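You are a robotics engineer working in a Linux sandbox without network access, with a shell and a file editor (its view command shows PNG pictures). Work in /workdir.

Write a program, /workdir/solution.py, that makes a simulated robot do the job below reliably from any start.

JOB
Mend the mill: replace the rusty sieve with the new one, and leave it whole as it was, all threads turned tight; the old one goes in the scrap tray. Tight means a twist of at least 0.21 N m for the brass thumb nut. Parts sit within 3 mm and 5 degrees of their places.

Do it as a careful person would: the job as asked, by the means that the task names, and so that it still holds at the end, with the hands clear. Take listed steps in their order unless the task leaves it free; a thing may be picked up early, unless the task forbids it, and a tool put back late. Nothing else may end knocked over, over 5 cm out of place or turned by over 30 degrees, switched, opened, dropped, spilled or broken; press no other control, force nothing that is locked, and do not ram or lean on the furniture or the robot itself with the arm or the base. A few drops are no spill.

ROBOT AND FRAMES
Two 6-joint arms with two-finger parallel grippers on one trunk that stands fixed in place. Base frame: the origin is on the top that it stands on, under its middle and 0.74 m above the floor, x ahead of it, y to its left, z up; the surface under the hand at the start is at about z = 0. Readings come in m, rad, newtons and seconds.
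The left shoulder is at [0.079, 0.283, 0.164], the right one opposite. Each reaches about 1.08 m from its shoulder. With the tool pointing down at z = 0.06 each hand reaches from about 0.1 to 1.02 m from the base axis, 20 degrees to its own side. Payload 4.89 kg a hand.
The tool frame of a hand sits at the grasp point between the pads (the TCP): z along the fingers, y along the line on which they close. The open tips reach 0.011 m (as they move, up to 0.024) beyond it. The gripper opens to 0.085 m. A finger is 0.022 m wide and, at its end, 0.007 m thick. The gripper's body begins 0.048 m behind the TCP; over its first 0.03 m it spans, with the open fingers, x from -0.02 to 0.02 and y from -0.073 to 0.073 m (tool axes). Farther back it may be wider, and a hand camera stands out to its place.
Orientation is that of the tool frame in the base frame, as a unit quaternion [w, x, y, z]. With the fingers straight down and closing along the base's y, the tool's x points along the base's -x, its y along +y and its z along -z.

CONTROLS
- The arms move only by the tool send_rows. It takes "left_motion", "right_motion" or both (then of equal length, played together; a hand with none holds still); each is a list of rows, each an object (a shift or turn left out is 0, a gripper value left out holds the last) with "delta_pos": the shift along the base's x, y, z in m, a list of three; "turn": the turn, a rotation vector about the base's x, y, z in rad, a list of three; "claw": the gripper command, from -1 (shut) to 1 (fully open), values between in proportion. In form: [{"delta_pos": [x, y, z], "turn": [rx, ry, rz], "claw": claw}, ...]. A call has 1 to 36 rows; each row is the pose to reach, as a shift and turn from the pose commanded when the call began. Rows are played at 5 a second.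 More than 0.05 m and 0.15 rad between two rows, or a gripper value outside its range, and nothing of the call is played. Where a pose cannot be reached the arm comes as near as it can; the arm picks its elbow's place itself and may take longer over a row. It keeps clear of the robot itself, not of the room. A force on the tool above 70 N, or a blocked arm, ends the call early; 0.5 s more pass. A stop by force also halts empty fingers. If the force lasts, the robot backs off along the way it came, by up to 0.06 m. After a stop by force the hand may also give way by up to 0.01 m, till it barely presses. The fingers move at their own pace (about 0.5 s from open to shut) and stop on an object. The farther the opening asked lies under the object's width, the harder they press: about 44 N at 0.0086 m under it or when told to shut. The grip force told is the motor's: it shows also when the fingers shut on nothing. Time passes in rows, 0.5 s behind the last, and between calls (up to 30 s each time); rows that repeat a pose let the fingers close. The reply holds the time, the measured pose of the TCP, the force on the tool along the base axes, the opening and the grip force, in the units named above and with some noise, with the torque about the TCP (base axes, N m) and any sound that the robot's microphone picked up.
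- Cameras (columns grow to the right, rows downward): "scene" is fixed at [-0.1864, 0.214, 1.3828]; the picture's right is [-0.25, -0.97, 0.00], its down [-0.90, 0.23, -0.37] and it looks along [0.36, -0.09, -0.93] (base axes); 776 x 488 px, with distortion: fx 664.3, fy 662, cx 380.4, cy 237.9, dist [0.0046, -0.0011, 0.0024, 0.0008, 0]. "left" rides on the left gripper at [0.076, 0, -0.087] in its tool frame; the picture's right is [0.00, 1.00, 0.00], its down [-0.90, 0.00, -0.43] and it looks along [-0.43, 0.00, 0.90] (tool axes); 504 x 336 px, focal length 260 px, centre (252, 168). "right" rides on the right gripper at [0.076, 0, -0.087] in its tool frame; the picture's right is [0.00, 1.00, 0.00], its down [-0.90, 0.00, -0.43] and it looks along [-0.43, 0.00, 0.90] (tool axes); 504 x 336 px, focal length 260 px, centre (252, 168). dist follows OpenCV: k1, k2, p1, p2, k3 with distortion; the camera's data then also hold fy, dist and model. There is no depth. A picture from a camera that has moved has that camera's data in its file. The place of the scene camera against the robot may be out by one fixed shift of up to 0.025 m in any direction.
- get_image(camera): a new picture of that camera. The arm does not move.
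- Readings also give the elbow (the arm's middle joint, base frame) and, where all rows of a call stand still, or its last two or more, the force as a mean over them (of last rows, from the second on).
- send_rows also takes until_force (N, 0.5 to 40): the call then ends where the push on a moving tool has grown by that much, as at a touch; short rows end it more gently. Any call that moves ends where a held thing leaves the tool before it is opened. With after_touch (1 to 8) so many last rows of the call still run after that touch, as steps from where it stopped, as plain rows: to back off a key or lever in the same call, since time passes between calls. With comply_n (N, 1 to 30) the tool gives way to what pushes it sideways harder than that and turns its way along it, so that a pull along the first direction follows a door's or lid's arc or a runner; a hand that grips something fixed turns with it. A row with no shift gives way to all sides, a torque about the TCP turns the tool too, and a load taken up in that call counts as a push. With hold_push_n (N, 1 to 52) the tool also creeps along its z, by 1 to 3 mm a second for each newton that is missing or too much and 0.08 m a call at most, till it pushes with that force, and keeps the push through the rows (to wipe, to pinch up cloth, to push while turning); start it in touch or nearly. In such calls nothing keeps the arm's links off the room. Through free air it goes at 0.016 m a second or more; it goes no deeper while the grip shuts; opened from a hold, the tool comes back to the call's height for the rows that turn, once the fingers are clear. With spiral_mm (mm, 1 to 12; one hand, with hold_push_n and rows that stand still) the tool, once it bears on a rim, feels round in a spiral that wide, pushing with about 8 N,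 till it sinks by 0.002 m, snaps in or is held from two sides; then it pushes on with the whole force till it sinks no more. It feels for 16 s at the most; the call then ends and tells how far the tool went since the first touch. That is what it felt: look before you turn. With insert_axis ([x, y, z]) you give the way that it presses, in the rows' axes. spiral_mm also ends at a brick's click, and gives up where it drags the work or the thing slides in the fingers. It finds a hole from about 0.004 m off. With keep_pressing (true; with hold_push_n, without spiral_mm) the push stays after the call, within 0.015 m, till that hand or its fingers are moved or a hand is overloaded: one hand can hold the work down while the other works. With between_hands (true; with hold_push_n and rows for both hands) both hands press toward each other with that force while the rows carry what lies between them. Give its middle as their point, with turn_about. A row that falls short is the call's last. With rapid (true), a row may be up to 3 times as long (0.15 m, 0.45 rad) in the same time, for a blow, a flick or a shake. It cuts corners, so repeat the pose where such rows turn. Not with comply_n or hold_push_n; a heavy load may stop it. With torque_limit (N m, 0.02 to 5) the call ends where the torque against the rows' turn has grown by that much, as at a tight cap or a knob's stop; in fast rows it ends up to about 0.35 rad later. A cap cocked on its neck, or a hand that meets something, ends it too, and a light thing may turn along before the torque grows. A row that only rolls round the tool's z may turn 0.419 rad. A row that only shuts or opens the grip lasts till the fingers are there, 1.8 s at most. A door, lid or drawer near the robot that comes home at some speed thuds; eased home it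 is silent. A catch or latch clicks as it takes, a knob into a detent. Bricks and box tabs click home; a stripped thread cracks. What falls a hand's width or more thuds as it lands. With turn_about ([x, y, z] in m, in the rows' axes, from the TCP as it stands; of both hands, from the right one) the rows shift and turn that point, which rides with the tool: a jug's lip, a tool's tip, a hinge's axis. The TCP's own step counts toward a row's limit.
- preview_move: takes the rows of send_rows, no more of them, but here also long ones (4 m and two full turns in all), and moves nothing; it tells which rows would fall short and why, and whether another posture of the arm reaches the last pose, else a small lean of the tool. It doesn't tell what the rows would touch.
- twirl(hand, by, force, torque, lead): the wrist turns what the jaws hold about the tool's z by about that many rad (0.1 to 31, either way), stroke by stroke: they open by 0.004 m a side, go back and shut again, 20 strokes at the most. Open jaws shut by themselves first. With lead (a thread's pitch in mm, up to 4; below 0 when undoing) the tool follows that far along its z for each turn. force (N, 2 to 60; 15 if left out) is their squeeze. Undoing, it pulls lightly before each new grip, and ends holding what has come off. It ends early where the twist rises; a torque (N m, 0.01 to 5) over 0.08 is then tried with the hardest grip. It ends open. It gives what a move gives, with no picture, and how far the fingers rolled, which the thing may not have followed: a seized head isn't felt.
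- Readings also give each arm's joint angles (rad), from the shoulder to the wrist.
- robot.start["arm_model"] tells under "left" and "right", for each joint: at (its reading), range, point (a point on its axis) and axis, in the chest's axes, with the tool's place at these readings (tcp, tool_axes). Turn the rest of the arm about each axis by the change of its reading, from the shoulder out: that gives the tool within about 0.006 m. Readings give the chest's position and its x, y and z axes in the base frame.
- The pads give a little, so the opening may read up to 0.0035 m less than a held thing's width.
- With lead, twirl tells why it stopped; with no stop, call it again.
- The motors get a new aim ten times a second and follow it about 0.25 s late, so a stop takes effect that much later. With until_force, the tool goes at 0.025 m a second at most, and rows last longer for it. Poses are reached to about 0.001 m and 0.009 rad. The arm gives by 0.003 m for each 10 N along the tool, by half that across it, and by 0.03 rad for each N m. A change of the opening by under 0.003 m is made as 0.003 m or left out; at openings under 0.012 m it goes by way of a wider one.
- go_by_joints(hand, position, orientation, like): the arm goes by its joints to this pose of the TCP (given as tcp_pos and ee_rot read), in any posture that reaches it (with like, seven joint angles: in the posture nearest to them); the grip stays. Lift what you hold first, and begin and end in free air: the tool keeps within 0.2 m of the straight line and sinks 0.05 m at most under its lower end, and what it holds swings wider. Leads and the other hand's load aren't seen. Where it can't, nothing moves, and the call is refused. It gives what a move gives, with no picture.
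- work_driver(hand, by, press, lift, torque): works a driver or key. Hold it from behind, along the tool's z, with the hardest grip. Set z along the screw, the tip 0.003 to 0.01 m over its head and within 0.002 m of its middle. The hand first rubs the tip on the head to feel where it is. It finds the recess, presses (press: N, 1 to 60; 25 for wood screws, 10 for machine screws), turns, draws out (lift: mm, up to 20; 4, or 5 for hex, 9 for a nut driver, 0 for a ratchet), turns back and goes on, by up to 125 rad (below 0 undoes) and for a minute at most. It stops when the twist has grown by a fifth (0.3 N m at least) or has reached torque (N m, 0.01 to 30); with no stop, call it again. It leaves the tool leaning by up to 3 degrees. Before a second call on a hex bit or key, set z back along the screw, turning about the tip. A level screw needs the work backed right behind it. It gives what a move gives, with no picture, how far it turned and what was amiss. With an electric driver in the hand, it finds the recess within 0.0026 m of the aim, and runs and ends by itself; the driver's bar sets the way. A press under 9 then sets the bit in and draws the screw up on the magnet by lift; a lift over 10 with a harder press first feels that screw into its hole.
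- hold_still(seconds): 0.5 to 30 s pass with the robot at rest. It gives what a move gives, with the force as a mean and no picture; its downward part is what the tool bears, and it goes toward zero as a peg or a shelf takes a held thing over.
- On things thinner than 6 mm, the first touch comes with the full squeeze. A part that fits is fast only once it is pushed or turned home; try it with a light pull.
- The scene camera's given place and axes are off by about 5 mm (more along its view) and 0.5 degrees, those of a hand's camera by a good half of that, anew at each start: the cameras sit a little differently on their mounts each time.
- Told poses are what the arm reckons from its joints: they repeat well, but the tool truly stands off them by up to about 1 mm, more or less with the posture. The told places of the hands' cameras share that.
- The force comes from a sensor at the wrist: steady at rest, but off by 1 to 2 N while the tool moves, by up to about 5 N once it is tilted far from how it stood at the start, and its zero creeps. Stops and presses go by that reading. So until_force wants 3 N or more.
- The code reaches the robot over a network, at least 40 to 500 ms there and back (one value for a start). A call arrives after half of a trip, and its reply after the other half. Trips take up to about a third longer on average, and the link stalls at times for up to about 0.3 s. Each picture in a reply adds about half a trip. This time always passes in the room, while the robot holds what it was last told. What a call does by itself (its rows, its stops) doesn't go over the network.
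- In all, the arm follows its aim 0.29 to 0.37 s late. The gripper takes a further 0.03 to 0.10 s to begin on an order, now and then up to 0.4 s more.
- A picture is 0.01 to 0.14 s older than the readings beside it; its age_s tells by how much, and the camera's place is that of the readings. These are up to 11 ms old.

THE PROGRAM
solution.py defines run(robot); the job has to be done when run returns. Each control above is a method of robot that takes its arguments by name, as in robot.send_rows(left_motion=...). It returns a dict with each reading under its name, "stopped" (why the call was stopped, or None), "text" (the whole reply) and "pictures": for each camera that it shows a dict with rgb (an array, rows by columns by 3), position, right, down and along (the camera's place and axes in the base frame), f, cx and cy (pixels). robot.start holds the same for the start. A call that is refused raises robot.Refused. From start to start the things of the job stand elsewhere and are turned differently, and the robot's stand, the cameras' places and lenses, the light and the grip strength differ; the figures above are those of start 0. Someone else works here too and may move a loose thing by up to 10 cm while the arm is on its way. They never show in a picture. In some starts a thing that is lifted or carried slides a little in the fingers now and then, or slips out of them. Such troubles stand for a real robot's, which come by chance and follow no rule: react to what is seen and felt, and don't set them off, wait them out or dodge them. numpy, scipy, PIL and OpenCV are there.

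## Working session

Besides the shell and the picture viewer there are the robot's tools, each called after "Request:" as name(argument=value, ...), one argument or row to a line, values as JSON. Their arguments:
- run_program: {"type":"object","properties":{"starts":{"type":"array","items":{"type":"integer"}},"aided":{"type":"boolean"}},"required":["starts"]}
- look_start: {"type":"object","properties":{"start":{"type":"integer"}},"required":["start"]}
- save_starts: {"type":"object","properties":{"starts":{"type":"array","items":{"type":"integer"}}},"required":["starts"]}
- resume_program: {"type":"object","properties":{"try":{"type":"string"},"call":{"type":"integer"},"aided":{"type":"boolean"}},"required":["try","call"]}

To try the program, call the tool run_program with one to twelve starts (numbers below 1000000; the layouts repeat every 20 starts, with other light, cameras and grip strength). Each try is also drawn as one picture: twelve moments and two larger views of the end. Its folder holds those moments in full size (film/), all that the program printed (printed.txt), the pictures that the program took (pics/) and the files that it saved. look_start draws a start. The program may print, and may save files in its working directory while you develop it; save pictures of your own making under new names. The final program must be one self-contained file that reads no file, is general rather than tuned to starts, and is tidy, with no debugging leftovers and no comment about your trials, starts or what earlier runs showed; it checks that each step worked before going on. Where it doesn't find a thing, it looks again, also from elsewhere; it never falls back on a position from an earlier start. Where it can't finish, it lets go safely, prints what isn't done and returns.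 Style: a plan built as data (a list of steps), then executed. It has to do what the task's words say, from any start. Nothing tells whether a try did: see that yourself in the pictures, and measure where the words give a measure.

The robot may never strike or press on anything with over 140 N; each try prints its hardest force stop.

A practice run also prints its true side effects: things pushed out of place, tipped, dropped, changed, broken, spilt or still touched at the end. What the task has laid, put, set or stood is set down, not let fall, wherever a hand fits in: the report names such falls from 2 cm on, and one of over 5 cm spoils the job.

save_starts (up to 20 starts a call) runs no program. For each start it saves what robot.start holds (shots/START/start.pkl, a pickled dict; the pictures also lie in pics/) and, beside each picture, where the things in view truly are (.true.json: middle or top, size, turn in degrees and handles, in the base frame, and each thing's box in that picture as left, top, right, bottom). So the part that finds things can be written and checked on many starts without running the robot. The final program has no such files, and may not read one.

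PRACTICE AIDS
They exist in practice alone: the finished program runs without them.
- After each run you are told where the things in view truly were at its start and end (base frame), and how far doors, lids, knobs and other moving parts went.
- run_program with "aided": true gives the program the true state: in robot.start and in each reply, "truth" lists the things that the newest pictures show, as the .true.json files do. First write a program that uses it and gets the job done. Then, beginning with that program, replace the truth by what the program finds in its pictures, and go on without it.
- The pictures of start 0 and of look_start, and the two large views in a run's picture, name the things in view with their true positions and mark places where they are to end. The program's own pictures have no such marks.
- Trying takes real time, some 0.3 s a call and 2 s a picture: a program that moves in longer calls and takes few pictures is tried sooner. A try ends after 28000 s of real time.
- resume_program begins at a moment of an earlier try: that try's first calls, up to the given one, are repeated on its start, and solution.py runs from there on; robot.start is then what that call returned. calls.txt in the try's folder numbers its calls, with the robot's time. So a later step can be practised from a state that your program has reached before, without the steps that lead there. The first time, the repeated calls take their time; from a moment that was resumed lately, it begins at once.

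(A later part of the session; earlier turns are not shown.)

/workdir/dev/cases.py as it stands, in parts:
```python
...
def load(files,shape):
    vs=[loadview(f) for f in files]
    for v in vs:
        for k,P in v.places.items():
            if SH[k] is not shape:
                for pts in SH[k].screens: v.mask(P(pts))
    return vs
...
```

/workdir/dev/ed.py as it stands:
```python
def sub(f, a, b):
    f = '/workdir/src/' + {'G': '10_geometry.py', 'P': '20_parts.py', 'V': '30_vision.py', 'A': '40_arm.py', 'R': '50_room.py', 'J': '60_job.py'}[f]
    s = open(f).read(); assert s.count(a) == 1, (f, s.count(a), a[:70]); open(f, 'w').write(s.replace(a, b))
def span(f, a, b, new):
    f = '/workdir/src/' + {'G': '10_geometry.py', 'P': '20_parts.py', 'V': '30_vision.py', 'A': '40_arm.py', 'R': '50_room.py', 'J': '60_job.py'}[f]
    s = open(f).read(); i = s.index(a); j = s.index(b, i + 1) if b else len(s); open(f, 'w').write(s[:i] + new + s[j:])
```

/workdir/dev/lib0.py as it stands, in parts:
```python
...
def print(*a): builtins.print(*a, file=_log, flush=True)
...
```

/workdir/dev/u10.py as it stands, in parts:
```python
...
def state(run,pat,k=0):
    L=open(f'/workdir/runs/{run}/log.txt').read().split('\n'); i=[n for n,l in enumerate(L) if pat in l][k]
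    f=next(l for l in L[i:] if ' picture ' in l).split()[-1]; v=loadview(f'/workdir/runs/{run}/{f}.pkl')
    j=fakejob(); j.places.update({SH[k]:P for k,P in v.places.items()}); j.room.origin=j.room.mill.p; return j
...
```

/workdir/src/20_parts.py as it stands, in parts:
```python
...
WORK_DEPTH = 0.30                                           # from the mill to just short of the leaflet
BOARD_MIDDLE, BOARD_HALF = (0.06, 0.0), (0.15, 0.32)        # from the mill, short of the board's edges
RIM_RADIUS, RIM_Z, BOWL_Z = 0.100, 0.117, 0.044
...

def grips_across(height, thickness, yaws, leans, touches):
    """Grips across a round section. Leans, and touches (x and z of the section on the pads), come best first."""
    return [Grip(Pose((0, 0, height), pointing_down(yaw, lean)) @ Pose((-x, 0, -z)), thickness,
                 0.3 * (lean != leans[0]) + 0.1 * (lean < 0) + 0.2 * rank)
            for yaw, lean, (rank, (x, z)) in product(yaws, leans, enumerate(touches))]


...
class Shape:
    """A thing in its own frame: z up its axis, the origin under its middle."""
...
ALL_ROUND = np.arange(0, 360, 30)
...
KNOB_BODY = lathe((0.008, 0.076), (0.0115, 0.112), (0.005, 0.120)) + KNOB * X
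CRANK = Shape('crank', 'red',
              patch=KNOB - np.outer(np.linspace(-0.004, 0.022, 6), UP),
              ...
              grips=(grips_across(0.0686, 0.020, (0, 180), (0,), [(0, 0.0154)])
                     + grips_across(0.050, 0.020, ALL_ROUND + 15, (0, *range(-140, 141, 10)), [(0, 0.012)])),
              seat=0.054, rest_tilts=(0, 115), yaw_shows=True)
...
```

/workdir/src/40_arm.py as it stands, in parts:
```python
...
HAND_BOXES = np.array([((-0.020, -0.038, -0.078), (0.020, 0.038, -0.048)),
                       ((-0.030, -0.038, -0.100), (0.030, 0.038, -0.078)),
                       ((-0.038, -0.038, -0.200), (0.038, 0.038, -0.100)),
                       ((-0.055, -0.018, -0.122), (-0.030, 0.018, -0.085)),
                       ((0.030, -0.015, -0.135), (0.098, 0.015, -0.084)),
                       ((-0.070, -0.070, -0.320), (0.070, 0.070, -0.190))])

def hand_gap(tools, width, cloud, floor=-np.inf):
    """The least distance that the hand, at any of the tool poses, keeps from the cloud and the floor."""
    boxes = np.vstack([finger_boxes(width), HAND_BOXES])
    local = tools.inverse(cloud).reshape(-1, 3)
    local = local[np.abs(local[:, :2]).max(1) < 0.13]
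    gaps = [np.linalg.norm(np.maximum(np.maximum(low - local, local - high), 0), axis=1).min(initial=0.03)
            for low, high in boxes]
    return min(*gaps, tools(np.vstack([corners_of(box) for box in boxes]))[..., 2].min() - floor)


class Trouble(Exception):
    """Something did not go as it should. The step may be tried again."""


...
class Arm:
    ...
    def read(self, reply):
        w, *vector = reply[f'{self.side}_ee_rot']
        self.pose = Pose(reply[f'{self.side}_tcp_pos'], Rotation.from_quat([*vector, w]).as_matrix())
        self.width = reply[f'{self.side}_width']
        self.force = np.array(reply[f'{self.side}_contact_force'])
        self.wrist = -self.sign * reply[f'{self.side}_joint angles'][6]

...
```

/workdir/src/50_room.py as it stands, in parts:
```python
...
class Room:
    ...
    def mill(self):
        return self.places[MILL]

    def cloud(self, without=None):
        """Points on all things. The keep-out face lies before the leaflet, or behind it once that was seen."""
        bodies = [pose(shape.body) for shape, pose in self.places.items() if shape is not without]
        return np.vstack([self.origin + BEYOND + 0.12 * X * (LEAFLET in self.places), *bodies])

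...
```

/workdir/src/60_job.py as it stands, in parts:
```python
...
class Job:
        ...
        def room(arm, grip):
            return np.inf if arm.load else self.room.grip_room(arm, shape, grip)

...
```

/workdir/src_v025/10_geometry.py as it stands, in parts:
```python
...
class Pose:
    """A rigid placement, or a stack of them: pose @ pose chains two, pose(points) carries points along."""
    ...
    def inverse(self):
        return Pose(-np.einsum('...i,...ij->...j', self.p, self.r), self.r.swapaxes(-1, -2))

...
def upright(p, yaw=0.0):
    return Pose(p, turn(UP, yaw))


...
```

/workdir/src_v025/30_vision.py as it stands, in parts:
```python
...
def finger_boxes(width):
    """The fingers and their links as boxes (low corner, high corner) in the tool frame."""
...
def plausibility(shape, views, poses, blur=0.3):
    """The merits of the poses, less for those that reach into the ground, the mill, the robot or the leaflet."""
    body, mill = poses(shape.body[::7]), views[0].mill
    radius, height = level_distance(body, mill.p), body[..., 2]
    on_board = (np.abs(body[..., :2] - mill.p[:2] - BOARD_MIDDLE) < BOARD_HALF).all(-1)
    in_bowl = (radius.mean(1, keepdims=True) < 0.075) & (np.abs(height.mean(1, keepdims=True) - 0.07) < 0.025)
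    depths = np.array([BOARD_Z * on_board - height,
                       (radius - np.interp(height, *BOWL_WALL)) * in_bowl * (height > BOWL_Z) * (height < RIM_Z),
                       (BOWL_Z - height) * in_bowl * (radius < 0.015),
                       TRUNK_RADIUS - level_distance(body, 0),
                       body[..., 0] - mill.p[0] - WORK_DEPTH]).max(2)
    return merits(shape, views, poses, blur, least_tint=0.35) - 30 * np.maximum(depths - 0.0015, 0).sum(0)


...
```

```bash
cd /workdir && sed -n 380,720p src/60_job.py; cat dev/drop_crank.py dev/u10.py dev/u4.py dev/sh.sh
```

```text
        """Take the load to its rest, put it down there and let go. If it was or is tilted, it is looked at anew."""
        shape, level = arm.load.shape, max((arm.pose @ arm.load.pose).tilt, rest.tilt) < 3
        self.convey(arm, rest)
        if goal is Job.post:
            self.thread(arm, rest)
        else:
            self.set_down(arm, (rest @ arm.load.pose.inverse).z)
        self.release(arm)
        if level:
            self.places[shape] = upright([*self.places[shape].p[:2], rest.z], self.places[shape].yaw)
            self.confirm(arm, shape)
        else:
            self.lost.add(shape)
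            self.locate(shape)
        if self.places[shape].tilt < 0.1:
            self.brought[shape] = goal

    def set_down(self, arm, z):
        """Lower the load till it is borne, as is expected with the TCP at z."""
        arm.move(arm.aim.at_height(min(arm.aim.z, z + 0.035)), 0.02)
        arm.move(arm.aim.at_height(min(arm.aim.z, z + 0.010)), 0.005, until_force=4)
        for _ in range(4):
            before = arm.pose.z
            arm.move(arm.aim.at_height(z - 0.013), 0.002, until_force=3.5)
            if arm.pose.z < z + 0.003 or arm.pose.z > before - 0.002:
                return

    def sight_load(self, arm):
        """See whether the load has slid in the fingers. Gives the picture, with the load masked."""
        view, load = self.view(arm), arm.load
        expected = arm.pose @ load.pose
        held = search(load.shape, [view], expected + -0.012 * UP, (0.002, 0.002, 0.018),
                      range(-12, 13, 4) if load.shape.yaw_shows else (0,), height_doubt=0.003)
        note(f'held {np.round((held.pose.p - expected.p) * 1000, 1)}', load.shape, held)  #DEV
        if held.merit > SURE and np.linalg.norm(held.pose(load.shape.middle) - expected(load.shape.middle)) > 0.003:
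            load.pose = arm.pose.inverse @ held.pose
        view.mask((arm.pose @ load.pose)(load.shape.body))
        return view

    def sight_post(self, arm):
        """With the load hovering over the post, see just where both are."""
        view = self.sight_load(arm)
        mill = search(MILL, [view], self.room.mill, (0.015, 0.015, 0))
        if mill.merit < SURE:
            raise Trouble('the mill is not where it was expected')
        self.room.shift_mill(mill.pose.p)
        shapes = [shape for shape in self.room.assembly() if shape is not arm.load.shape]
        shift = snap(lambda numbers: [(view, shape, self.places[shape] + [*numbers, 0]) for shape in shapes],
                     [0.003, 0.003], (6, 4, 3, 2, 2))
        self.room.shift_mill(self.room.mill.p + [*shift, 0])
        note('hover', MILL, Match(self.room.mill, mill.merit))  #DEV

    def thread(self, arm, rest):
        """Slip the load over the post, down to its rest."""
        arm.move(arm.aim + -HEADROOM * UP, 0.005, until_force=4)
        for _ in range(3):
            hover = arm.aim
            self.sight_post(arm)
            held = arm.pose @ arm.load.pose
            twist = turn(UP, wrap(rest.yaw - held.yaw) * arm.load.shape.yaw_shows)
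            seated = Pose(self.room.mill(rest.z * UP) + twist @ (arm.pose.p - held.p), twist @ arm.aim.r)
            above = seated + (POST_TOP + 0.005 - rest.z) * UP
            arm.go(above, 0.01)
            arm.trim(above)
            if arm.sink(seated.z):
                return
            self.lift(arm, [arm.aim.at_height(hover.z + 0.004)])
        raise Trouble(f'the {arm.load.shape.name} does not go onto the post')

    def release(self, arm):
        load, arm.load = arm.load, None
        self.places[load.shape] = arm.pose @ load.pose
        arm.jaws(load.grip.opening)
        arm.move(arm.aim.backed(STANDOFF), 0.015)

    def abandon(self, arm):
        """Let go of the load where it is. It will have to be looked for."""
        shape = arm.load.shape
        self.lost.add(shape)
        self.release(arm)
        return shape

    def lay_aside(self, arm):
        shape = arm.load.shape
        self.places[shape] = arm.aim @ arm.load.grip.tool.inverse
        self.carry(arm, self.choose_aside(shape, [(arm, arm.load.grip)])[2], Job.aside)

    def advance(self, shape, goal):
        """One move of the part: to its goal or, where it has to be stood up or got clear first, to the board."""
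        holds, choice = list(product(self.arms, shape.grips)), None
        if goal is not Job.aside and self.places[shape].tilt < 0.1:
            rests = goal(self, shape)
            choice = next(self.choices(shape, lambda grip: rests, holds), None)
        arm, grip, rest = choice or self.choose_aside(shape, holds)
        self.take(arm, shape, grip)
        self.carry(arm, rest, goal if choice else Job.aside)

    def tip_nut_off(self, bearer, over_bowl):
        """Lift the part onto which the nut has fallen, tip the nut off it into the bowl or onto the board,
        and lay the part aside."""
        pose = self.places[bearer]
        brink = polar(0.055, bearing(pose.inverse(self.places[NUT](NUT.middle))), -0.003)
        pivot = Pose(-0.015 * UP if over_bowl else -brink)
        tips = [Pose(r=turn(unit(np.cross(UP, brink)), degrees)) @ pivot for degrees in range(0, 61, 6)]
        if over_bowl:
            spots = Pose.stack([upright(self.room.mill((POST_TOP + 0.045) * UP), pose.yaw + yaw) for yaw in ALL_ROUND])
        else:
            spots = self.aside(bearer)
            spots = spots[self.room.clearance(bearer, (spots @ pivot)(bearer.body)).min(1) > 0.02]
        for arm, grip, rest in self.choices(bearer, lambda grip: spots @ tips[-1], product(self.arms, bearer.grips)):
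            spot = rest @ tips[-1].inverse
            if self.room.way(arm, Load(bearer, grip, grip.tool.inverse), pose @ grip.tool, spot @ pivot):
                break
        else:
            raise NoRoom(f'there is no room to tip the nut off the {bearer.name}')
        self.take(arm, bearer, grip)
        self.lost.add(NUT)
        self.convey(arm, spot @ pivot)
        if not over_bowl:
            self.places[NUT] = spot
        if not arm.move(spot @ pivot @ arm.load.pose.inverse, 0.01, until_force=5):
            arm.go(arm.aim + 0.004 * UP)
        level = arm.aim
        tools = [level @ arm.load.pose @ pivot.inverse @ tip @ arm.load.pose.inverse for tip in tips]
        arm.send(tools + tools[-1:] * 5, until_force=8)
        arm.go(arm.aim + 0.03 * UP, 0.005)
        arm.go(level + 0.08 * UP, 0.01)
        self.lay_aside(arm)

    def fish_out_nut(self, bearer):
        """Get the nut out of the bowl: with the fingers where they have room, else on the part that it lies on.
        A nut on its edge would roll off the crank on the way, so it is first tipped down onto the sieve."""
        if self.setbacks < ATTEMPTS / 2:
            with suppress(NoRoom):
                return self.advance(NUT, Job.aside)
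        self.tip_nut_off(bearer, over_bowl=bearer is CRANK and abs(self.places[NUT].tilt - 90) < 65)

    def bring(self, shape, goal):
        """Take the part to its goal, and first see to what stands in the way of that."""
        for _ in range(8):
            if self.brought.get(shape) is goal:
                return
            self.locate(shape)
            pose, topmost = self.places[shape], max(self.room.assembly(), key=lambda part: part.seat)
            missing = [part for part in (NEW_SIEVE, CRANK)
                       if part.seat < shape.seat and self.brought.get(part) is not Job.post]
            if shape is NUT and pose.z < RIM_Z and self.room.in_bowl(NUT, pose) and topmost not in (MILL, NUT):
                self.fish_out_nut(topmost)
            elif goal is Job.post and missing:
                self.bring(shape, Job.aside)
                self.bring(missing[0], Job.post)
            else:
                try:
                    self.advance(shape, goal)
                except NoRoom:
                    if not (neighbours := self.room.neighbours(shape, 0.04)):
                        raise
                    self.locate(neighbours[0])
                    self.advance(neighbours[0], Job.aside)
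        if self.brought.get(shape) is not goal:
            raise Trouble(f'the {shape.name} could not be brought into place')

    def scrap(self, shape):
        """Bring the part to the scrap tray, and see that it lies inside."""
        self.bring(shape, Job.tray)
        self.tray(shape)
        if not self.room.in_tray(self.places[shape](shape.body)):
            del self.brought[shape]
            raise Trouble(f'the {shape.name} does not lie inside the tray')

    # -------- the thumb nut

    def hold_handle(self):
        arm = self.left if self.room.mill.r[1, 0] > 0 else self.right

        def tool():
            return Pose(self.room.mill((0.168, 0, HANDLE_Z)), pointing_down(self.room.mill.yaw - 180, -20)).backed(0.008)

        self.use(arm)
        arm.travel(tool().backed(0.055), width=0.055)
        if not self.sight_handle([self.view(arm)]):
            raise Trouble('the handle is not where it was expected')
        arm.go(tool().backed(0.055), 0.01)
        arm.go(tool(), 0.01, until_force=5)
        self.holder = arm
        arm.jaws(0.020)
        if not 0.0205 < arm.width < 0.030:
            raise Trouble('the fingers did not get the handle')

    def free_handle(self):
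        arm, self.holder = self.holder, None
        if arm:
            arm.jaws(0.05)
            arm.move(arm.aim.backed(0.06), 0.02)
            arm.park()

    def grip_nut(self, yaw):
        """Hold the mill with one hand and grip the nut from above with the other."""
        self.hold_handle()
        arm, nut = self.right if self.holder is self.left else self.left, self.places[NUT]
        tool = Pose(nut.p + 0.028 * UP, pointing_down(arm.middle_yaw + yaw))
        grip = Grip(nut.inverse @ tool, 0.032, 0.0)
        self.take(arm, NUT, grip)
        return arm

    def regrip_nut(self, arm, wrist):
        load, arm.load = arm.load, None
        self.places[NUT] = arm.pose @ load.pose
        arm.jaws(0.042)
        arm.roll(wrist - arm.wrist)
        arm.jaws(load.grip.squeeze)
        arm.load = Load(NUT, load.grip, load.grip.tool.inverse)

    def unscrew(self):
        self.locate(NUT)
        if not self.room.on_post(self.places[NUT]):
            return
        arm = self.grip_nut(-130)
        lead = PITCH / (2 * np.pi)
        arm.roll(-0.6, pace=0.12, advance=-0.6 * lead)
        for _ in range(14):
            angle = -WRIST_SWING - arm.wrist
            arm.roll(angle, advance=angle * lead)
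            low = arm.aim
            if (low @ arm.load.pose).z > NUT.seat + 0.6 * THREAD_LENGTH:
                if arm.move(low + 0.005 * UP, 0.001, until_force=3):
                    self.free_handle()
                    self.lay_aside(arm)
                    return
                arm.go(low)
            self.regrip_nut(arm, WRIST_SWING)
        self.release(arm)
        raise Trouble('the nut does not come off')

    def screw(self):
        self.locate(NUT)
        if not self.room.on_post(self.places[NUT]):
            self.brought.pop(NUT, None)
            self.bring(NUT, Job.post)
        arm = self.grip_nut(145)
        arm.move(arm.aim + -0.002 * UP, 0.001, until_force=3)
        for _ in range(12):
            angle, left = WRIST_SWING - arm.wrist, (arm.aim @ arm.load.pose).z - NUT.seat
            advance = np.clip(angle * PITCH / (2 * np.pi), 0, max(left + 0.001, 0))
            if not arm.roll(angle, 0.4 if left > 0.0025 else 0.2, advance, torque_limit=0.15):
                break
            self.regrip_nut(arm, -WRIST_SWING)
        load, arm.load = arm.load, None
        tight = any('rose to the torque' in arm.twirl(by=3.0, force=30, torque=NUT_TORQUE, lead=PITCH * 1000)
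                    for _ in range(3))
        self.places[NUT] = upright((arm.pose @ load.pose).p)
        arm.jaws(load.grip.opening)
        arm.move(arm.aim.backed(STANDOFF), 0.015)
        self.free_handle()
        if not tight:
            raise Trouble('the nut does not get tight')

    def inspect(self):
        """See that the crank and the nut sit at their heights."""
        views = list(self.look_round(self.right, self.room.mill(0.145 * UP), 0.182, LOOKS[1:]))
        for shape in (NUT, CRANK):
            seated = upright(self.room.mill(shape.seat * UP), self.crank_yaw)
            match = search(shape, views, seated, (0.006, 0.006, 0.009), range(-30, 31, 5) if shape.yaw_shows else (0,), 0.003)
            note('inspect', shape, match)  #DEV
            if match.merit < SURE or abs(match.pose.z - shape.seat) > 0.003:
                raise Trouble(f'the {shape.name} is not seated')

    # -------- getting clear

    def let_go(self):
        """After a trouble: put down what is held, and take the hands away from the work."""
        for arm in self.arms:
            if arm is self.holder:
                continue
            if arm.load and arm.grips(arm.load.grip) and not self.holder:
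                with suppress(Trouble):
                    self.lay_aside(arm)
            if arm.load:
                if arm.grips(arm.load.grip):
                    with suppress(Trouble):
                        arm.move(arm.aim.at_height(0.02), 0.004, until_force=4)
                self.abandon(arm)
            elif arm.aim.z < SAFE_Z - 0.002:
                arm.jaws(max(arm.width + 0.008, 0.038))
                arm.move(arm.aim.backed(STANDOFF), 0.01, until_force=8)
            arm.rise()
        self.free_handle()

    def park(self):
        for arm in sorted(self.arms, key=lambda arm: -np.linalg.norm(arm.aim.p - arm.home.p)):
            arm.park()


PLAN = [
    ('clear the view', Job.park),
    ('find the mill', Job.find_mill),
    ('sight in the right camera', Job.calibrate, 'right'),
    ('sight in the left camera', Job.calibrate, 'left'),
    ('find the handle, the tray and the new sieve', Job.survey),
    ('see where the leaflet stands', Job.sight_leaflet),
    ('unscrew the thumb nut', Job.unscrew),
    ('lay the thumb nut aside', Job.bring, NUT, Job.aside),
    ('lay the crank aside', Job.bring, CRANK, Job.aside),
    ('put the rusty sieve in the scrap tray', Job.scrap, OLD_SIEVE),
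    ('seat the new sieve', Job.bring, NEW_SIEVE, Job.post),
    ('put the crank back', Job.bring, CRANK, Job.post),
    ('put the thumb nut on the post', Job.bring, NUT, Job.post),
    ('screw the thumb nut tight', Job.screw),
    ('inspect the mill', Job.inspect),
    ('take the hands away', Job.park),
]


def attempt(job, title, action, *arguments):
    """Do one step of the plan, starting it anew after each trouble. Tells whether it got done."""
    for job.setbacks in range(ATTEMPTS):
        try:
            if job.setbacks and MILL in job.places:
                job.check_mill()
            action(job, *arguments)
            return True
        except (Trouble, job.robot.Refused) as trouble:
            print(f'{title}: {trouble}')
            note(f'!!!!! {title}: {trouble}')  #DEV
            with suppress(Trouble, job.robot.Refused):
                job.let_go()
    return False


def run(robot):
    robot = Spy(robot)  #DEV
    job = Job(robot)
    spy_on(job)  #DEV
    for number, step in enumerate(PLAN):
        note(f'===== {step[0]}')  #DEV
        if not attempt(job, *step):
            with suppress(Trouble, robot.Refused):
                job.park()
            print('Not done:', '; '.join(title for title, *_ in PLAN[number:]))
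            return
    print('The mill is mended.')
# ---- dev: topple the crank several times
import hashlib as _h
def _topple(job):
    r = np.random.default_rng(int(_h.md5(job.robot.start['pictures']['scene']['rgb'].tobytes()).hexdigest()[:8], 16) + job.robot.calls)
    job.bring(CRANK, Job.aside)
    rests = job.post(CRANK)
    arm, grip, rest = next(job.choices(CRANK, lambda grip: rests, list(product(job.arms, CRANK.grips))))
    job.take(arm, CRANK, grip)
    h = r.uniform(0.08, 0.17); arm.go(arm.aim + h * UP, 0.01)
    s = r.uniform(0, 0.06) * (h > 0.13); arm.go(arm.aim + s * unit((job.room.mill.p - arm.aim.p) * (1, 1, 0)))
    note(f'DROP crank at {np.round((arm.pose @ arm.load.pose).p * 1000)}')
    job.abandon(arm); arm.rise()
_i = [s[0] for s in PLAN].index('lay the crank aside') + 1
PLAN[_i:] = [('topple', _topple), ('stand up', Job.bring, CRANK, Job.aside)] * 3 + [('park', Job.park)]
ATTEMPTS = 4
exec(open('/workdir/dev/u4.py').read().split("if __name__")[0])
import re
SH={'mill':MILL,'crank':CRANK,'thumb nut':NUT,'rusty sieve':OLD_SIEVE,'new sieve':NEW_SIEVE,'scrap tray':TRAY,'leaflet':LEAFLET}
def state(run,pat,k=0):
    L=open(f'/workdir/runs/{run}/log.txt').read().split('\n'); i=[n for n,l in enumerate(L) if pat in l][k]
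    f=next(l for l in L[i:] if ' picture ' in l).split()[-1]; v=loadview(f'/workdir/runs/{run}/{f}.pkl')
    j=fakejob(); j.places.update({SH[k]:P for k,P in v.places.items()}); j.room.origin=j.room.mill.p; return j
def plan(j,tag,shape):
    t=time.time()
    try: arm,g,rest=j.choose_aside(shape,H(j,shape))
    except Trouble: print(tag,'FAIL',f'{time.time()-t:.0f}s'); return
    P=j.places[shape]; a=P@g.entry; rv=P.r@rotation_vector(g.hoist.r); h=np.linalg.norm(rv)
    e=(g.hoist@g.tool).inverse; depth=np.round(np.linalg.norm(g.entry((0,0,0.0235))[:2]),4)
    print(tag,arm.side,f'tilt {P.tilt:.0f} hoist {np.degrees(h):.0f} off {np.degrees(np.arcsin(min(1,abs(rv[2])/max(h,1e-9)/np.sin(np.radians(P.tilt))))):.0f} cost {g.cost:.2f} entry {arm.yaw_of(a):.0f}/{180-a.tilt:.0f} rest {rest.tilt:.0f} room {j.room.grip_room(arm,shape,g)*1000:.1f} {time.time()-t:.0f}s',flush=True)
if __name__=='__main__':
    for run,shape,k in (('44',NEW_SIEVE,0),('46',NEW_SIEVE,1),('47',NEW_SIEVE,0),('49',OLD_SIEVE,0),('51',NEW_SIEVE,0),('48',NEW_SIEVE,0),('45',NEW_SIEVE,0),('46',OLD_SIEVE,0)):
        plan(state('022_start'+run,'thick 0.004',k),run,shape)
exec(open('/workdir/dev/off.py').read())
H=lambda j,s:list(product(j.arms,s.grips))
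def show(j,tag,shape):
    t=time.time()
    try: arm,g,rest=j.choose_aside(shape,H(j,shape))
    except Trouble as e: print(tag,'FAIL',f'{time.time()-t:.1f}s'); return
    P=j.places[shape]; a,b=g.hoisted(shape,P)@g.tool,rest@g.tool
    w=j.room.way(arm,Load(shape,g,g.tool.inverse),a,rest)
    print(tag,arm.side,f'thick {g.thickness} cost {g.cost:.2f} entry {180-(P@g.entry).tilt:.0f} take {arm.yaw_of(a):.0f}/{180-a.tilt:.0f}',f'leave {arm.yaw_of(b):.0f}/{180-b.tilt:.0f}',(rest.p-j.room.origin)*1000,round(rest.tilt),'room',round(j.room.grip_room(arm,shape,g),4),round(j.room.grip_room(arm,shape,g,rest),4),'exits',len(w[0]),f'{time.time()-t:.1f}s')
def lying(shape,p,yaw,tilt,spin=0):
    T=Pose(r=turn(UP,yaw)@turn(Y,tilt)@turn(UP,spin)); return T+np.r_[p[:2]-T(shape.middle)[:2],BOARD_Z-T(shape.body)[:,2].min()]
if __name__=='__main__':
  rng=np.random.default_rng(0)
  for k in range(6):
    j=fakejob(); o=j.room.origin
    j.places[CRANK]=upright(o+[0.14,-0.25,0.012],-90); j.places[NUT]=Pose(o+[0.12,-0.12,0.012]); j.places[OLD_SIEVE]=Pose(j.places[TRAY].p)
    j.places[NEW_SIEVE]=lying(NEW_SIEVE,o+polar(rng.uniform(0.15,0.2),rng.uniform(90,120)),rng.uniform(0,360),152)
    show(j,'upside-down sieve',NEW_SIEVE)
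# show RUN PATTERN LINES [occurrence] [width]
show(){ awk -v p="$2" 'index($0,p){c++} c>='${4:-1}'{print; if(++n>='$3')exit}' /workdir/runs/$1/log.txt | grep -v " picture \| preview " | sed 's/stopped in row \([0-9]*\) ([a-z]* hand): /STOP\1 /; s/ cpu=[0-9]*//; s/until_force/uf/; s/  */ /g' | cut -c1-${5:-150}; }
stars(){ grep '^\*' /workdir/runs/$1/log.txt | awk -v p="$2" 'index($0,p){c++} c>=1{print; if(++n>='$3')exit}' | sed 's/ cpu=[0-9]*//; s/  */ /g' | cut -c1-${4:-150}; }

story(){ grep '^\* \(DROP\|choose\|hunt near\|!!!\|recheck\)' /workdir/runs/$1/log.txt | sed 's/ cpu=[0-9]*//; s/  */ /g; s/thick 0.02 //; s/ trueyaw.*truetilt/ tt/; s/merit=0.00//; s/margin/m/; s/hunt near/  seen/; s/cost [0-9.]* //; s/\.[0-9]\([] ]\)/\1/g' | grep -v "take [-0-9]*/0 leave [-0-9]*/0 .*tilt=0" | uniq | cut -c1-130; }
```

```bash
cd /workdir && cat dev/off.py | head -60; . dev/sh.sh; for s in 89 94 96; do echo "== $s"; grep -n "did not get to" runs/029_start$s/log.txt | head -2; n=$(grep -n "did not get to" runs/029_start$s/log.txt | head -1 | cut -d: -f1); sed -n "$((n-22)),$((n))p" runs/029_start$s/log.txt | grep -v " picture \| preview " | cut -c1-200; done; ls runs/029_start89 | head -5; ls /workdir; ls /workdir/tries 2>/dev/null | tail -3
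```

```text
"""offline helpers: load saved pictures as Views"""
import glob, pickle, sys, os, time
_src=''.join(l for f in sorted(glob.glob('/workdir/src/*.py')) for l in open(f) if '#DEV' not in l)
exec(compile(_src,'src','exec'))
def q2r(q): return Rotation.from_quat([q[1],q[2],q[3],q[0]]).as_matrix()
def loadview(f,mount=None):
    p=pickle.load(open(f,'rb')); h='left' if f.endswith('_l.pkl') else 'right'; L=p['last']
    if 'rgb' not in p: p['rgb']=cv2.imread(f[:-3]+'png')[:,:,::-1].copy()
    tool=Pose(L[h+'_tcp_pos'],q2r(L[h+'_ee_rot']))
    if mount is None: mount=p.get('mount',np.zeros(6))
    v=View(p,tool,L[h+'_width'],mount); v.rgb=p['rgb']; v.tool=tool; v.hand=h; v.file=f; v.width=L[h+'_width']
    v.T={t['name']:t for t in (p['truth'] or [])}
    v.places={k:Pose(*x) for k,x in p.get('places',{}).items()}; v.mill=v.places.get('mill')
    return v
def truepose(t):
    c=np.array(t.get('centre',t.get('top'))); n=t['name']
    if 'bowl' in n: return upright(np.r_[(c-turn(UP,t['yaw'])@[-0.0237,0.0237,0])[:2],0],t['yaw']+135)
    if 'crank' in n: return upright(c-polar(0.017,t['yaw'],0.06),t['yaw'])
    if 'nut' in n: return upright(c-[0,0,0.0085])
    if 'sieve' in n: return upright(c-[0,0,0.012])
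    if 'scrap' in n: return upright(c,t['yaw']+90)
def draw(v,items,scale=2,crop=None):
    im=cv2.resize(v.rgb,None,fx=scale,fy=scale,interpolation=cv2.INTER_CUBIC)
    m=cv2.resize(v.clear,None,fx=scale,fy=scale,interpolation=0)==0; im[m]=im[m]*0.7+np.array([0,0,70])
    for s,P in items:
        for u in (v.project(v.outline(s,P)[0])+0.5)*scale-0.5:
            if abs(u).max()<5000: cv2.circle(im,(int(round(u[0])),int(round(u[1]))),1 if scale>2 else 0,(0,255,0),-1)
    if crop is not None:
        u=v.project(crop[0])*scale; h=int(crop[1]*scale); H,W=im.shape[:2]; im=np.pad(im,((2*h,2*h),(2*h,2*h),(0,0))); x,y=np.clip(u,-h,[W+h,H+h]).astype(int)+2*h; im=im[y-h:y+h,x-h:x+h]
    return np.ascontiguousarray(im)
def sheet(f,ims,cols):
    h=max(i.shape[0] for i in ims); w=max(i.shape[1] for i in ims); M=np.zeros((h*((len(ims)+cols-1)//cols),w*cols,3),np.uint8)
    for k,i in enumerate(ims): M[k//cols*h:k//cols*h+i.shape[0],k%cols*w:k%cols*w+i.shape[1]]=i
    cv2.imwrite(f,M[:,:,::-1])
RUNS=sorted(glob.glob('/workdir/runs/01[23]_start*'),key=lambda s:int(s.split('start')[1]))
np.set_printoptions(precision=2,suppress=True,linewidth=200)
MOUNT=pickle.load(open('/workdir/dev/mounts.pkl','rb'))
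def cview(f):
    m=MOUNT[os.path.basename(os.path.dirname(f)),f[-5]]; v=loadview(f,m[0]); v.mill=Pose(m[1]); v.off=np.r_[m[2],0]
    if 'vegetable mill bowl' in v.T: v.mill=truepose(v.T['vegetable mill bowl'])+v.off
    return v
NAMES={'brass thumb nut':NUT,'mill crank':CRANK,'rusty sieve':OLD_SIEVE,'new sieve':NEW_SIEVE}
class FakeRobot:
    class Refused(Exception): pass
    start=pickle.load(open('/workdir/shots/1/start.pkl','rb'))
    def preview_move(s,**k): return {'text':'every row is in reach'}
def fakejob():
    j=Job(FakeRobot()); j.use=lambda arm: None
    m=np.array([0.235,0.034,0]); j.room.origin=m; j.crank_yaw=-90
    j.places.update({MILL:upright(m,45),CRANK:upright(m+0.054*UP,-90),NUT:Pose(m+0.138*UP),OLD_SIEVE:Pose(m+0.048*UP),NEW_SIEVE:Pose(m+[-0.045,0.19,0.012]),TRAY:Pose(m+[-0.025,-0.225,0.016])})
    return j
def _fakereach(arm, ways):
    last = arm.wrist_joints(Pose.stack(ways))[2]
    return bool(((last[:, 1] * arm.sign > -0.27) & ((level_distance(last, arm.base) > 0.19) & (np.hypot(*last.T[:2]) > 0.2) | (last[:, 2] > 0.25))).all())
Arm.reaches = _fakereach
== 89
216:* !!!!! stand up: the fingers did not get to the crank cpu=45
259:* !!!!! stand up: the fingers did not get to the crank cpu=76
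#180 [375] r [ 416.2 -115.4  177.4] yaw=-105/0 w=85.3 F=[0.3, -0.4, 1.0] Mz=0.02 {'until_force': 6}  
#183 [377] r [ 415.8 -115.5  214.5] yaw=-105/0 w=85.3 F=[0.2, -0.5, 0.5] Mz=-0.02   
#184 [381] r [ 369.  -164.7  214.5] yaw=15/0 w=85.3 F=[0.4, -0.1, 1.1] Mz=0.0   
#185 [383] r [ 369.  -164.5  177.2] yaw=15/0 w=85.3 F=[0.2, -0.5, 1.5] Mz=0.04 {'until_force': 6}  
#188 [385] r [ 369.  -164.7  214.7] yaw=15/0 w=85.3 F=[0.3, -0.4, 0.5] Mz=0.0   
#189 [389] r [ 435.2 -181.   214.4] yaw=135/0 w=85.3 F=[-0.3, 0.1, 0.9] Mz=-0.01   
#190 [392] r [ 435.  -181.   176.8] yaw=135/0 w=85.3 F=[0.2, -0.8, 1.2] Mz=0.01 {'until_force': 6}  
* recheck thumb nut p=[ 407.2 -156.2   12. ] yaw=178.4 tilt=0.0 merit=0.94 ERR=[-0.8  1.8 -0.5] trueyaw=13.0 truetilt=0 cpu=45
* choose right margin 0.005 thick 0.02 cost 0.30 take 53/46 leave 74/70 exits 1 crank p=[ 448.2 -235.6   12. ] yaw=148.7 tilt=0.0 merit=0.00 cpu=45
#194 [394] r [ 434.9 -180.9  214.9] yaw=135/0 w=85.3 F=[0.1, -0.3, 0.5] Mz=-0.03   
#195 [399] r [ 484.  -367.   214.7] yaw=53/46 w=38.0 F=[1.1, -2.3, 1.7] Mz=0.28   
* confirm crank p=[ 534.4 -302.2   44.5] yaw=149.1 tilt=116.2 merit=0.64 ERR=[-1.1  1.2 -0.6] trueyaw=149.0 truetilt=116 cpu=45
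#197 [400] r [ 484.  -366.9  214.7] yaw=53/46 w=38.0 F=[1.0, -2.4, 2.0] Mz=0.27   
#198 [408] r [ 483.5 -366.9   58.3] yaw=53/46 w=38.0 F=[1.5, -2.8, 2.1] Mz=0.34 {'until_force': 6}  
* confirm crank p=[ 534.7 -301.2   45.4] yaw=149.0 tilt=115.7 merit=0.91 ERR=[-0.6  1.8  0.5] trueyaw=149.0 truetilt=116 cpu=45
#200 [409] r [ 484.2 -366.3   59.6] yaw=54/46 w=38.0 F=[1.3, -2.5, 2.0] Mz=0.27   
#201 [412] r [ 500.6 -347.1   35.5] yaw=54/45 w=38.0 F=[1.5, -3.5, 2.3] Mz=0.28 {'until_force': 5} stopped in row 6 (right hand): the force on the tool changed 
* !!!!! stand up: the fingers did not get to the crank cpu=45
== 94
429:* !!!!! stand up: the fingers did not get to the crank cpu=165
471:* !!!!! stand up: the fingers did not get to the crank cpu=198
#405 [824] r [378.6 -98.2 180.3] yaw=-105/0 w=85.0 F=[-0.1, 0.0, 1.0] Mz=0.01 {'until_force': 6}  
#408 [826] r [378.2 -99.  214.6] yaw=-105/0 w=85.0 F=[0.4, 0.1, -0.2] Mz=0.0   
#409 [829] r [ 329.4 -145.3  214.9] yaw=15/0 w=85.0 F=[0.1, 0.7, 0.3] Mz=0.0   
#410 [832] r [ 329.3 -145.4  180.6] yaw=15/0 w=85.0 F=[-0.1, 0.4, 0.7] Mz=0.03 {'until_force': 6}  
#413 [833] r [ 329.1 -145.4  215.2] yaw=15/0 w=85.0 F=[0.0, 0.0, -0.3] Mz=-0.01   
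#414 [837] r [ 395.2 -164.5  214.7] yaw=135/0 w=85.0 F=[-0.2, 0.2, 0.0] Mz=-0.01   
#415 [839] r [ 394.9 -164.4  181. ] yaw=135/0 w=85.0 F=[-0.6, -0.1, 0.3] Mz=0.0 {'until_force': 6}  
* recheck thumb nut p=[ 363.9 -134.1   16.2] yaw=-50.6 tilt=23.5 merit=0.69 ERR=[-0.9 -1.5  3. ] trueyaw=-14.0 truetilt=0 cpu=164
* choose right margin 0.005 thick 0.02 cost 0.30 take 123/27 leave 73/5 exits 1 crank p=[ 418.1 -167.    61.7] yaw=-173.6 tilt=115.0 merit=0.00 cpu=164
#419 [842] r [ 394.6 -164.3  215.4] yaw=135/0 w=85.0 F=[0.3, -0.5, -0.3] Mz=-0.01   
#420 [844] r [ 474.8 -143.3  214.9] yaw=123/27 w=38.2 F=[-1.3, -0.1, -0.2] Mz=-0.1   
* confirm crank p=[453.4 -93.2  54.6] yaw=-123.4 tilt=124.2 merit=0.93 ERR=[ 0.9 -1.5 -0.6] trueyaw=-124.0 truetilt=124 cpu=164
#422 [845] r [ 475.8 -144.7  214.9] yaw=124/27 w=38.2 F=[-1.3, 0.1, 0.2] Mz=-0.1   
#423 [851] r [ 475.7 -144.7   72.7] yaw=124/27 w=37.8 F=[-1.1, -0.2, 0.2] Mz=-0.08 {'until_force': 6}  
* confirm crank p=[452.9 -93.4  54.9] yaw=-123.1 tilt=124.5 merit=0.97 ERR=[ 0.6 -1.3 -0.7] trueyaw=-124.0 truetilt=124 cpu=165
#425 [853] r [ 474.7 -144.4   72.5] yaw=124/28 w=37.8 F=[-1.2, -0.5, 0.3] Mz=-0.08   
#426 [855] r [ 480.9 -128.3   41.6] yaw=124/28 w=37.8 F=[-0.6, 0.1, 0.7] Mz=-0.08 {'until_force': 5} stopped in row 6 (right hand): the force on the tool changed 
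* !!!!! stand up: the fingers did not get to the crank cpu=165
== 96
649:* !!!!! stand up: the fingers did not get to the crank cpu=273
694:* !!!!! stand up: the fingers did not get to the crank cpu=306
#649 [1623] l [195.9 167.  180.6] yaw=105/0 w=85.3 F=[0.3, -0.5, 1.0] Mz=0.0 {'until_force': 6}  
#652 [1626] l [195.5 167.3 215. ] yaw=105/0 w=85.3 F=[-0.3, 0.0, -0.4] Mz=-0.01   
#653 [1630] l [146.7 212.3 215.4] yaw=-15/0 w=85.3 F=[0.1, -0.4, 0.0] Mz=-0.01   
#654 [1633] l [146.5 212.6 180.6] yaw=-15/0 w=85.3 F=[0.3, -0.1, 0.6] Mz=0.01 {'until_force': 6}  
#657 [1636] l [146.4 212.5 214.9] yaw=-15/0 w=85.3 F=[0.2, 0.2, -0.1] Mz=-0.02   
#658 [1640] l [210.1 231.9 214.6] yaw=-135/0 w=85.3 F=[-0.2, -0.2, 0.3] Mz=-0.01   
#659 [1643] l [210.4 231.7 181.2] yaw=-135/0 w=85.3 F=[0.3, -0.4, 0.7] Mz=0.0 {'until_force': 6}  
* recheck new sieve p=[184.5 203.7  12. ] yaw=0.0 tilt=0.0 merit=1.11 ERR=[-0.5  0.7  0. ] trueyaw=-87.0 truetilt=0 cpu=272
* choose left margin 0.005 thick 0.02 cost 0.30 take -61/45 leave 47/70 exits 1 crank p=[396.7 273.   12. ] yaw=-27.6 tilt=0.0 merit=0.00 cpu=273
#663 [1647] l [210.2 231.7 214.4] yaw=-135/0 w=85.3 F=[0.2, -0.3, -0.1] Mz=-0.02   
#664 [1652] l [442.3 402.7 215. ] yaw=-61/45 w=38.5 F=[-0.4, -1.5, 0.6] Mz=0.21   
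* confirm crank p=[485.5 333.   43.3] yaw=-156.4 tilt=115.0 merit=0.61 ERR=[ 1.   0.9 -0.8] trueyaw=-157.0 truetilt=116 cpu=273
#666 [1654] l [443.1 403.8 214.8] yaw=-61/45 w=38.5 F=[-0.1, -1.4, -0.2] Mz=0.18   
#667 [1662] l [443.5 403.9  58.6] yaw=-61/45 w=38.5 F=[-0.5, -1.2, 0.9] Mz=0.21 {'until_force': 6}  
* confirm crank p=[484.6 332.4  44.8] yaw=-156.6 tilt=115.4 merit=0.96 ERR=[0.6 0.4 0. ] trueyaw=-157.0 truetilt=116 cpu=273
#669 [1664] l [442.4 402.6  60.6] yaw=-61/46 w=38.5 F=[-0.9, -0.9, 0.7] Mz=0.22   
#670 [1667] l [455.9 382.8  37.5] yaw=-61/46 w=38.5 F=[0.1, -1.6, 2.1] Mz=0.24 {'until_force': 5} stopped in row 5 (left hand): the force on the tool changed  
* !!!!! stand up: the fingers did not get to the crank cpu=273
001_r.pkl
001_r.png
002_r.pkl
002_r.png
003_r.pkl
dev
pics
runs
shots
solution.py
src
src_old
src_v017
src_v019
src_v025
start0
v
```

```bash
cd /workdir && cat > /tmp/b.py <<'E'
import json,glob,numpy as np
for d in sorted(glob.glob('shots/*'),key=lambda s:int(s.split('/')[1])):
    T={}
    for f in glob.glob(d+'/pics/*.true.json'):
        J=json.load(open(f)); J=J if isinstance(J,list) else J.get('things',J)
        for t in J: T[t['name']]=t
    b=[t for n,t in T.items() if 'board' in n][0]; m=[t for n,t in T.items() if 'bowl' in n][0]; c=[t for n,t in T.items() if 'crank' in n][0]
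    a=np.radians(m['yaw']); R=np.array([[np.cos(a),-np.sin(a)],[np.sin(a),np.cos(a)]])
    mp=np.array(m.get('centre',m.get('top'))[:2])-R@[-0.0237,0.0237]
    bp=np.array(b.get('centre',b.get('top'))[:2])
    print(d,np.round((bp-mp)*1000),b['yaw'],m['yaw'],c['yaw'],b['size'])
E
python3 /tmp/b.py
cat > /tmp/c.py <<'E'
exec(open('/workdir/dev/u10.py').read().rsplit('if __name__',1)[0])
for s in (89,94,96):
    j=state(f'029_start{s}','did not get to'); print(s,'mill',j.room.mill.p*1000,j.room.mill.yaw)
E
python3 /tmp/c.py
```

```text
shots/0 [59.  3.] -87.0 -87.0 -87.0 [0.69, 0.34, 0.012]
89 mill [283.8   24.25   0.  ] 44.12953488131935
94 mill [238.91  38.02   0.  ] 43.115085273843086
96 mill [240.53  14.04   0.  ] 47.65700608892141Traceback (most recent call last):
  File "/tmp/b.py", line 7, in <module>
    b=[t for n,t in T.items() if 'board' in n][0]; m=[t for n,t in T.items() if 'bowl' in n][0]; c=[t for n,t in T.items() if 'crank' in n][0]
      ~~~~~~~~~~~~~~~~~~~~~~~~~~~~~~~~~~~~~~~~^^^
IndexError: list index out of range
```

```bash
cd /workdir && cat > /tmp/b.py <<'E'
import json,glob,numpy as np,pickle
for d in sorted(glob.glob('runs/029*')+glob.glob('runs/027*')+glob.glob('runs/022*')):
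    T={}
    for f in sorted(glob.glob(d+'/*.pkl'))[:12][::-1]:
        for t in pickle.load(open(f,'rb')).get('truth') or []: T[t['name']]=t
    try: b=[t for n,t in T.items() if 'board' in n][0]; m=[t for n,t in T.items() if 'bowl' in n][0]; c=[t for n,t in T.items() if 'crank' in n][0]
    except IndexError: continue
    a=np.radians(m['yaw']); R=np.array([[np.cos(a),-np.sin(a)],[np.sin(a),np.cos(a)]])
    mp=np.array(m.get('centre',m.get('top'))[:2])-R@[-0.0237,0.0237]
    bp=np.array(b.get('centre',b.get('top'))[:2])
    print(d,np.round((bp-mp)*1000),b['yaw'],m['yaw'],c['yaw'],b['size'])
E
python3 /tmp/b.py
```

```text
runs/022_start44 [60.  0.] -89.0 -89.0 -89.0 [0.69, 0.34, 0.012]
runs/022_start45 [59. -1.] -91.0 -91.0 -91.0 [0.69, 0.34, 0.012]
runs/022_start46 [60. -2.] -92.0 -92.0 -92.0 [0.69, 0.34, 0.012]
runs/022_start47 [60.  3.] -88.0 -88.0 -88.0 [0.69, 0.34, 0.012]
runs/022_start48 [60.  2.] -87.0 -87.0 -87.0 [0.69, 0.34, 0.012]
runs/022_start49 [60. -1.] -91.0 -91.0 -91.0 [0.69, 0.34, 0.012]
runs/022_start50 [60.  3.] -88.0 -88.0 -88.0 [0.69, 0.34, 0.012]
runs/022_start51 [59.  0.] -89.0 -89.0 -89.0 [0.69, 0.34, 0.012]
runs/027_start82 [60.  2.] -88.0 -88.0 -88.0 [0.69, 0.34, 0.012]
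runs/027_start83 [60. -1.] -91.0 -91.0 -91.0 [0.69, 0.34, 0.012]
runs/027_start84 [60.  0.] -89.0 -89.0 -89.0 [0.69, 0.34, 0.012]
runs/027_start85 [59. -1.] -91.0 -91.0 -91.0 [0.69, 0.34, 0.012]
runs/027_start86 [60. -2.] -92.0 -92.0 -92.0 [0.69, 0.34, 0.012]
runs/027_start87 [60.  3.] -88.0 -88.0 -88.0 [0.69, 0.34, 0.012]
runs/027_start88 [60.  3.] -87.0 -87.0 -87.0 [0.69, 0.34, 0.012]
runs/027_start89 [60. -1.] -91.0 -91.0 -91.0 [0.69, 0.34, 0.012]
runs/029_start85 [59. -1.] -91.0 -91.0 -91.0 [0.69, 0.34, 0.012]
runs/029_start86 [60. -2.] -92.0 -92.0 -92.0 [0.69, 0.34, 0.012]
runs/029_start87 [60.  3.] -88.0 -88.0 -88.0 [0.69, 0.34, 0.012]
runs/029_start88 [60.  3.] -87.0 -87.0 -87.0 [0.69, 0.34, 0.012]
runs/029_start89 [60. -1.] -91.0 -91.0 -91.0 [0.69, 0.34, 0.012]
runs/029_start94 [60. -2.] -92.0 -92.0 -92.0 [0.69, 0.34, 0.012]
runs/029_start95 [60.  3.] -88.0 -88.0 -88.0 [0.69, 0.34, 0.012]
runs/029_start96 [59.  3.] -87.0 -87.0 -87.0 [0.69, 0.34, 0.012]
```

```bash
cd /workdir && cp -r src src_v029 && cat dev/ed.py && python3 - <<'E'
import sys; sys.path.insert(0,'dev')
from ed import *
sub('P',"BOARD_MIDDLE, BOARD_HALF = (0.06, 0.0), (0.15, 0.32)        # from the mill, short of the board's edges",
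"BOARD = upright((0, 0, 0), -45) @ Pose(0.06 * X)            # its middle, from the mill\nBOARD_HALF = np.array([0.170, 0.345])")
sub('V',"on_board = (np.abs(body[..., :2] - mill.p[:2] - BOARD_MIDDLE) < BOARD_HALF).all(-1)",
"on_board = (np.abs((mill @ BOARD).inverse(body)[..., :2]) < BOARD_HALF - 0.01).all(-1)")
sub('P',"grips_across(0.050, 0.020, ALL_ROUND + 15, (0, *range(-140, 141, 10)), [(0, 0.012)])),",
"grips_across(0.050, 0.020, ALL_ROUND + 15, TUBE_LEANS, [(0, 0.012), (0, 0.019)])\n                     + grips_across(0.036, 0.020, ALL_ROUND + 15, TUBE_LEANS, [(0, 0.012), (0, 0.019)], 0.3)),")
sub('P',"CRANK = Shape(","TUBE_LEANS = (0, *range(-140, 141, 10))\nCRANK = Shape(")
sub('P',"def grips_across(height, thickness, yaws, leans, touches):","def grips_across(height, thickness, yaws, leans, touches, cost=0.0):")
sub('P',"0.3 * (lean != leans[0])","cost + 0.3 * (lean != leans[0])")
span('A',"def hand_gap(","class Trouble",'''def hand_boxes(width):
    return np.vstack([finger_boxes(width), HAND_BOXES])


def hand_gap(tools, width, cloud):
    """The least distance that the hand, at any of the tool poses, keeps from the cloud."""
    local = tools.inverse(cloud).reshape(-1, 3)
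    local = local[np.abs(local[:, :2]).max(1) < 0.13]
    return min(np.linalg.norm(np.maximum(np.maximum(low - local, local - high), 0), axis=1).min(initial=0.03)
               for low, high in hand_boxes(width))


''')
E
grep -n "hand_gap\|\.floor(\|in_tray" src/*.py | cut -c1-170; sed -n 1,30p src/40_arm.py | tail -15
```

```text
def sub(f, a, b):
    f = '/workdir/src/' + {'G': '10_geometry.py', 'P': '20_parts.py', 'V': '30_vision.py', 'A': '40_arm.py', 'R': '50_room.py', 'J': '60_job.py'}[f]
    s = open(f).read(); assert s.count(a) == 1, (f, s.count(a), a[:70]); open(f, 'w').write(s.replace(a, b))
def span(f, a, b, new):
    f = '/workdir/src/' + {'G': '10_geometry.py', 'P': '20_parts.py', 'V': '30_vision.py', 'A': '40_arm.py', 'R': '50_room.py', 'J': '60_job.py'}[f]
    s = open(f).read(); i = s.index(a); j = s.index(b, i + 1) if b else len(s); open(f, 'w').write(s[:i] + new + s[j:])
src/40_arm.py:21:def hand_gap(tools, width, cloud):
src/50_room.py:40:    def in_tray(self, points):
src/50_room.py:45:        return TRAY_FLOOR_Z if self.in_tray(point) else BOARD_Z
src/50_room.py:52:            heights = [self.floor(pose.p), 0.0]
src/50_room.py:87:        floor = 0.0005 + (self.floor(tool.p) if body[:, 2].min() > BOARD_Z / 2 else 0.0)
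src/50_room.py:93:            gap = min(gap, hand_gap(tools, grip.opening, others))
src/50_room.py:94:            if gap <= 0 or hand_gap(tools, grip.opening, body, floor) < 0.0005:
src/50_room.py:96:        held = hand_gap(Pose.stack([pose @ grip.tool]), grip.thickness + 0.002, body)
src/50_room.py:97:        shutting = (hand_gap(near[:1], width, others, floor + 0.001)
src/50_room.py:117:                         points[..., 2].min() - BOARD_Z + 0.007, hand_gap(tools[::3], load.grip.thickness, others)]
src/60_job.py:52:            pose = next((pose for pose in poses if hand_gap(
src/60_job.py:546:        if not self.room.in_tray(self.places[shape](shape.body)):

def hand_boxes(width):
    return np.vstack([finger_boxes(width), HAND_BOXES])


def hand_gap(tools, width, cloud):
    """The least distance that the hand, at any of the tool poses, keeps from the cloud."""
    local = tools.inverse(cloud).reshape(-1, 3)
    local = local[np.abs(local[:, :2]).max(1) < 0.13]
    return min(np.linalg.norm(np.maximum(np.maximum(low - local, local - high), 0), axis=1).min(initial=0.03)
               for low, high in hand_boxes(width))


class Trouble(Exception):
    """Something did not go as it should. The step may be tried again."""
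```

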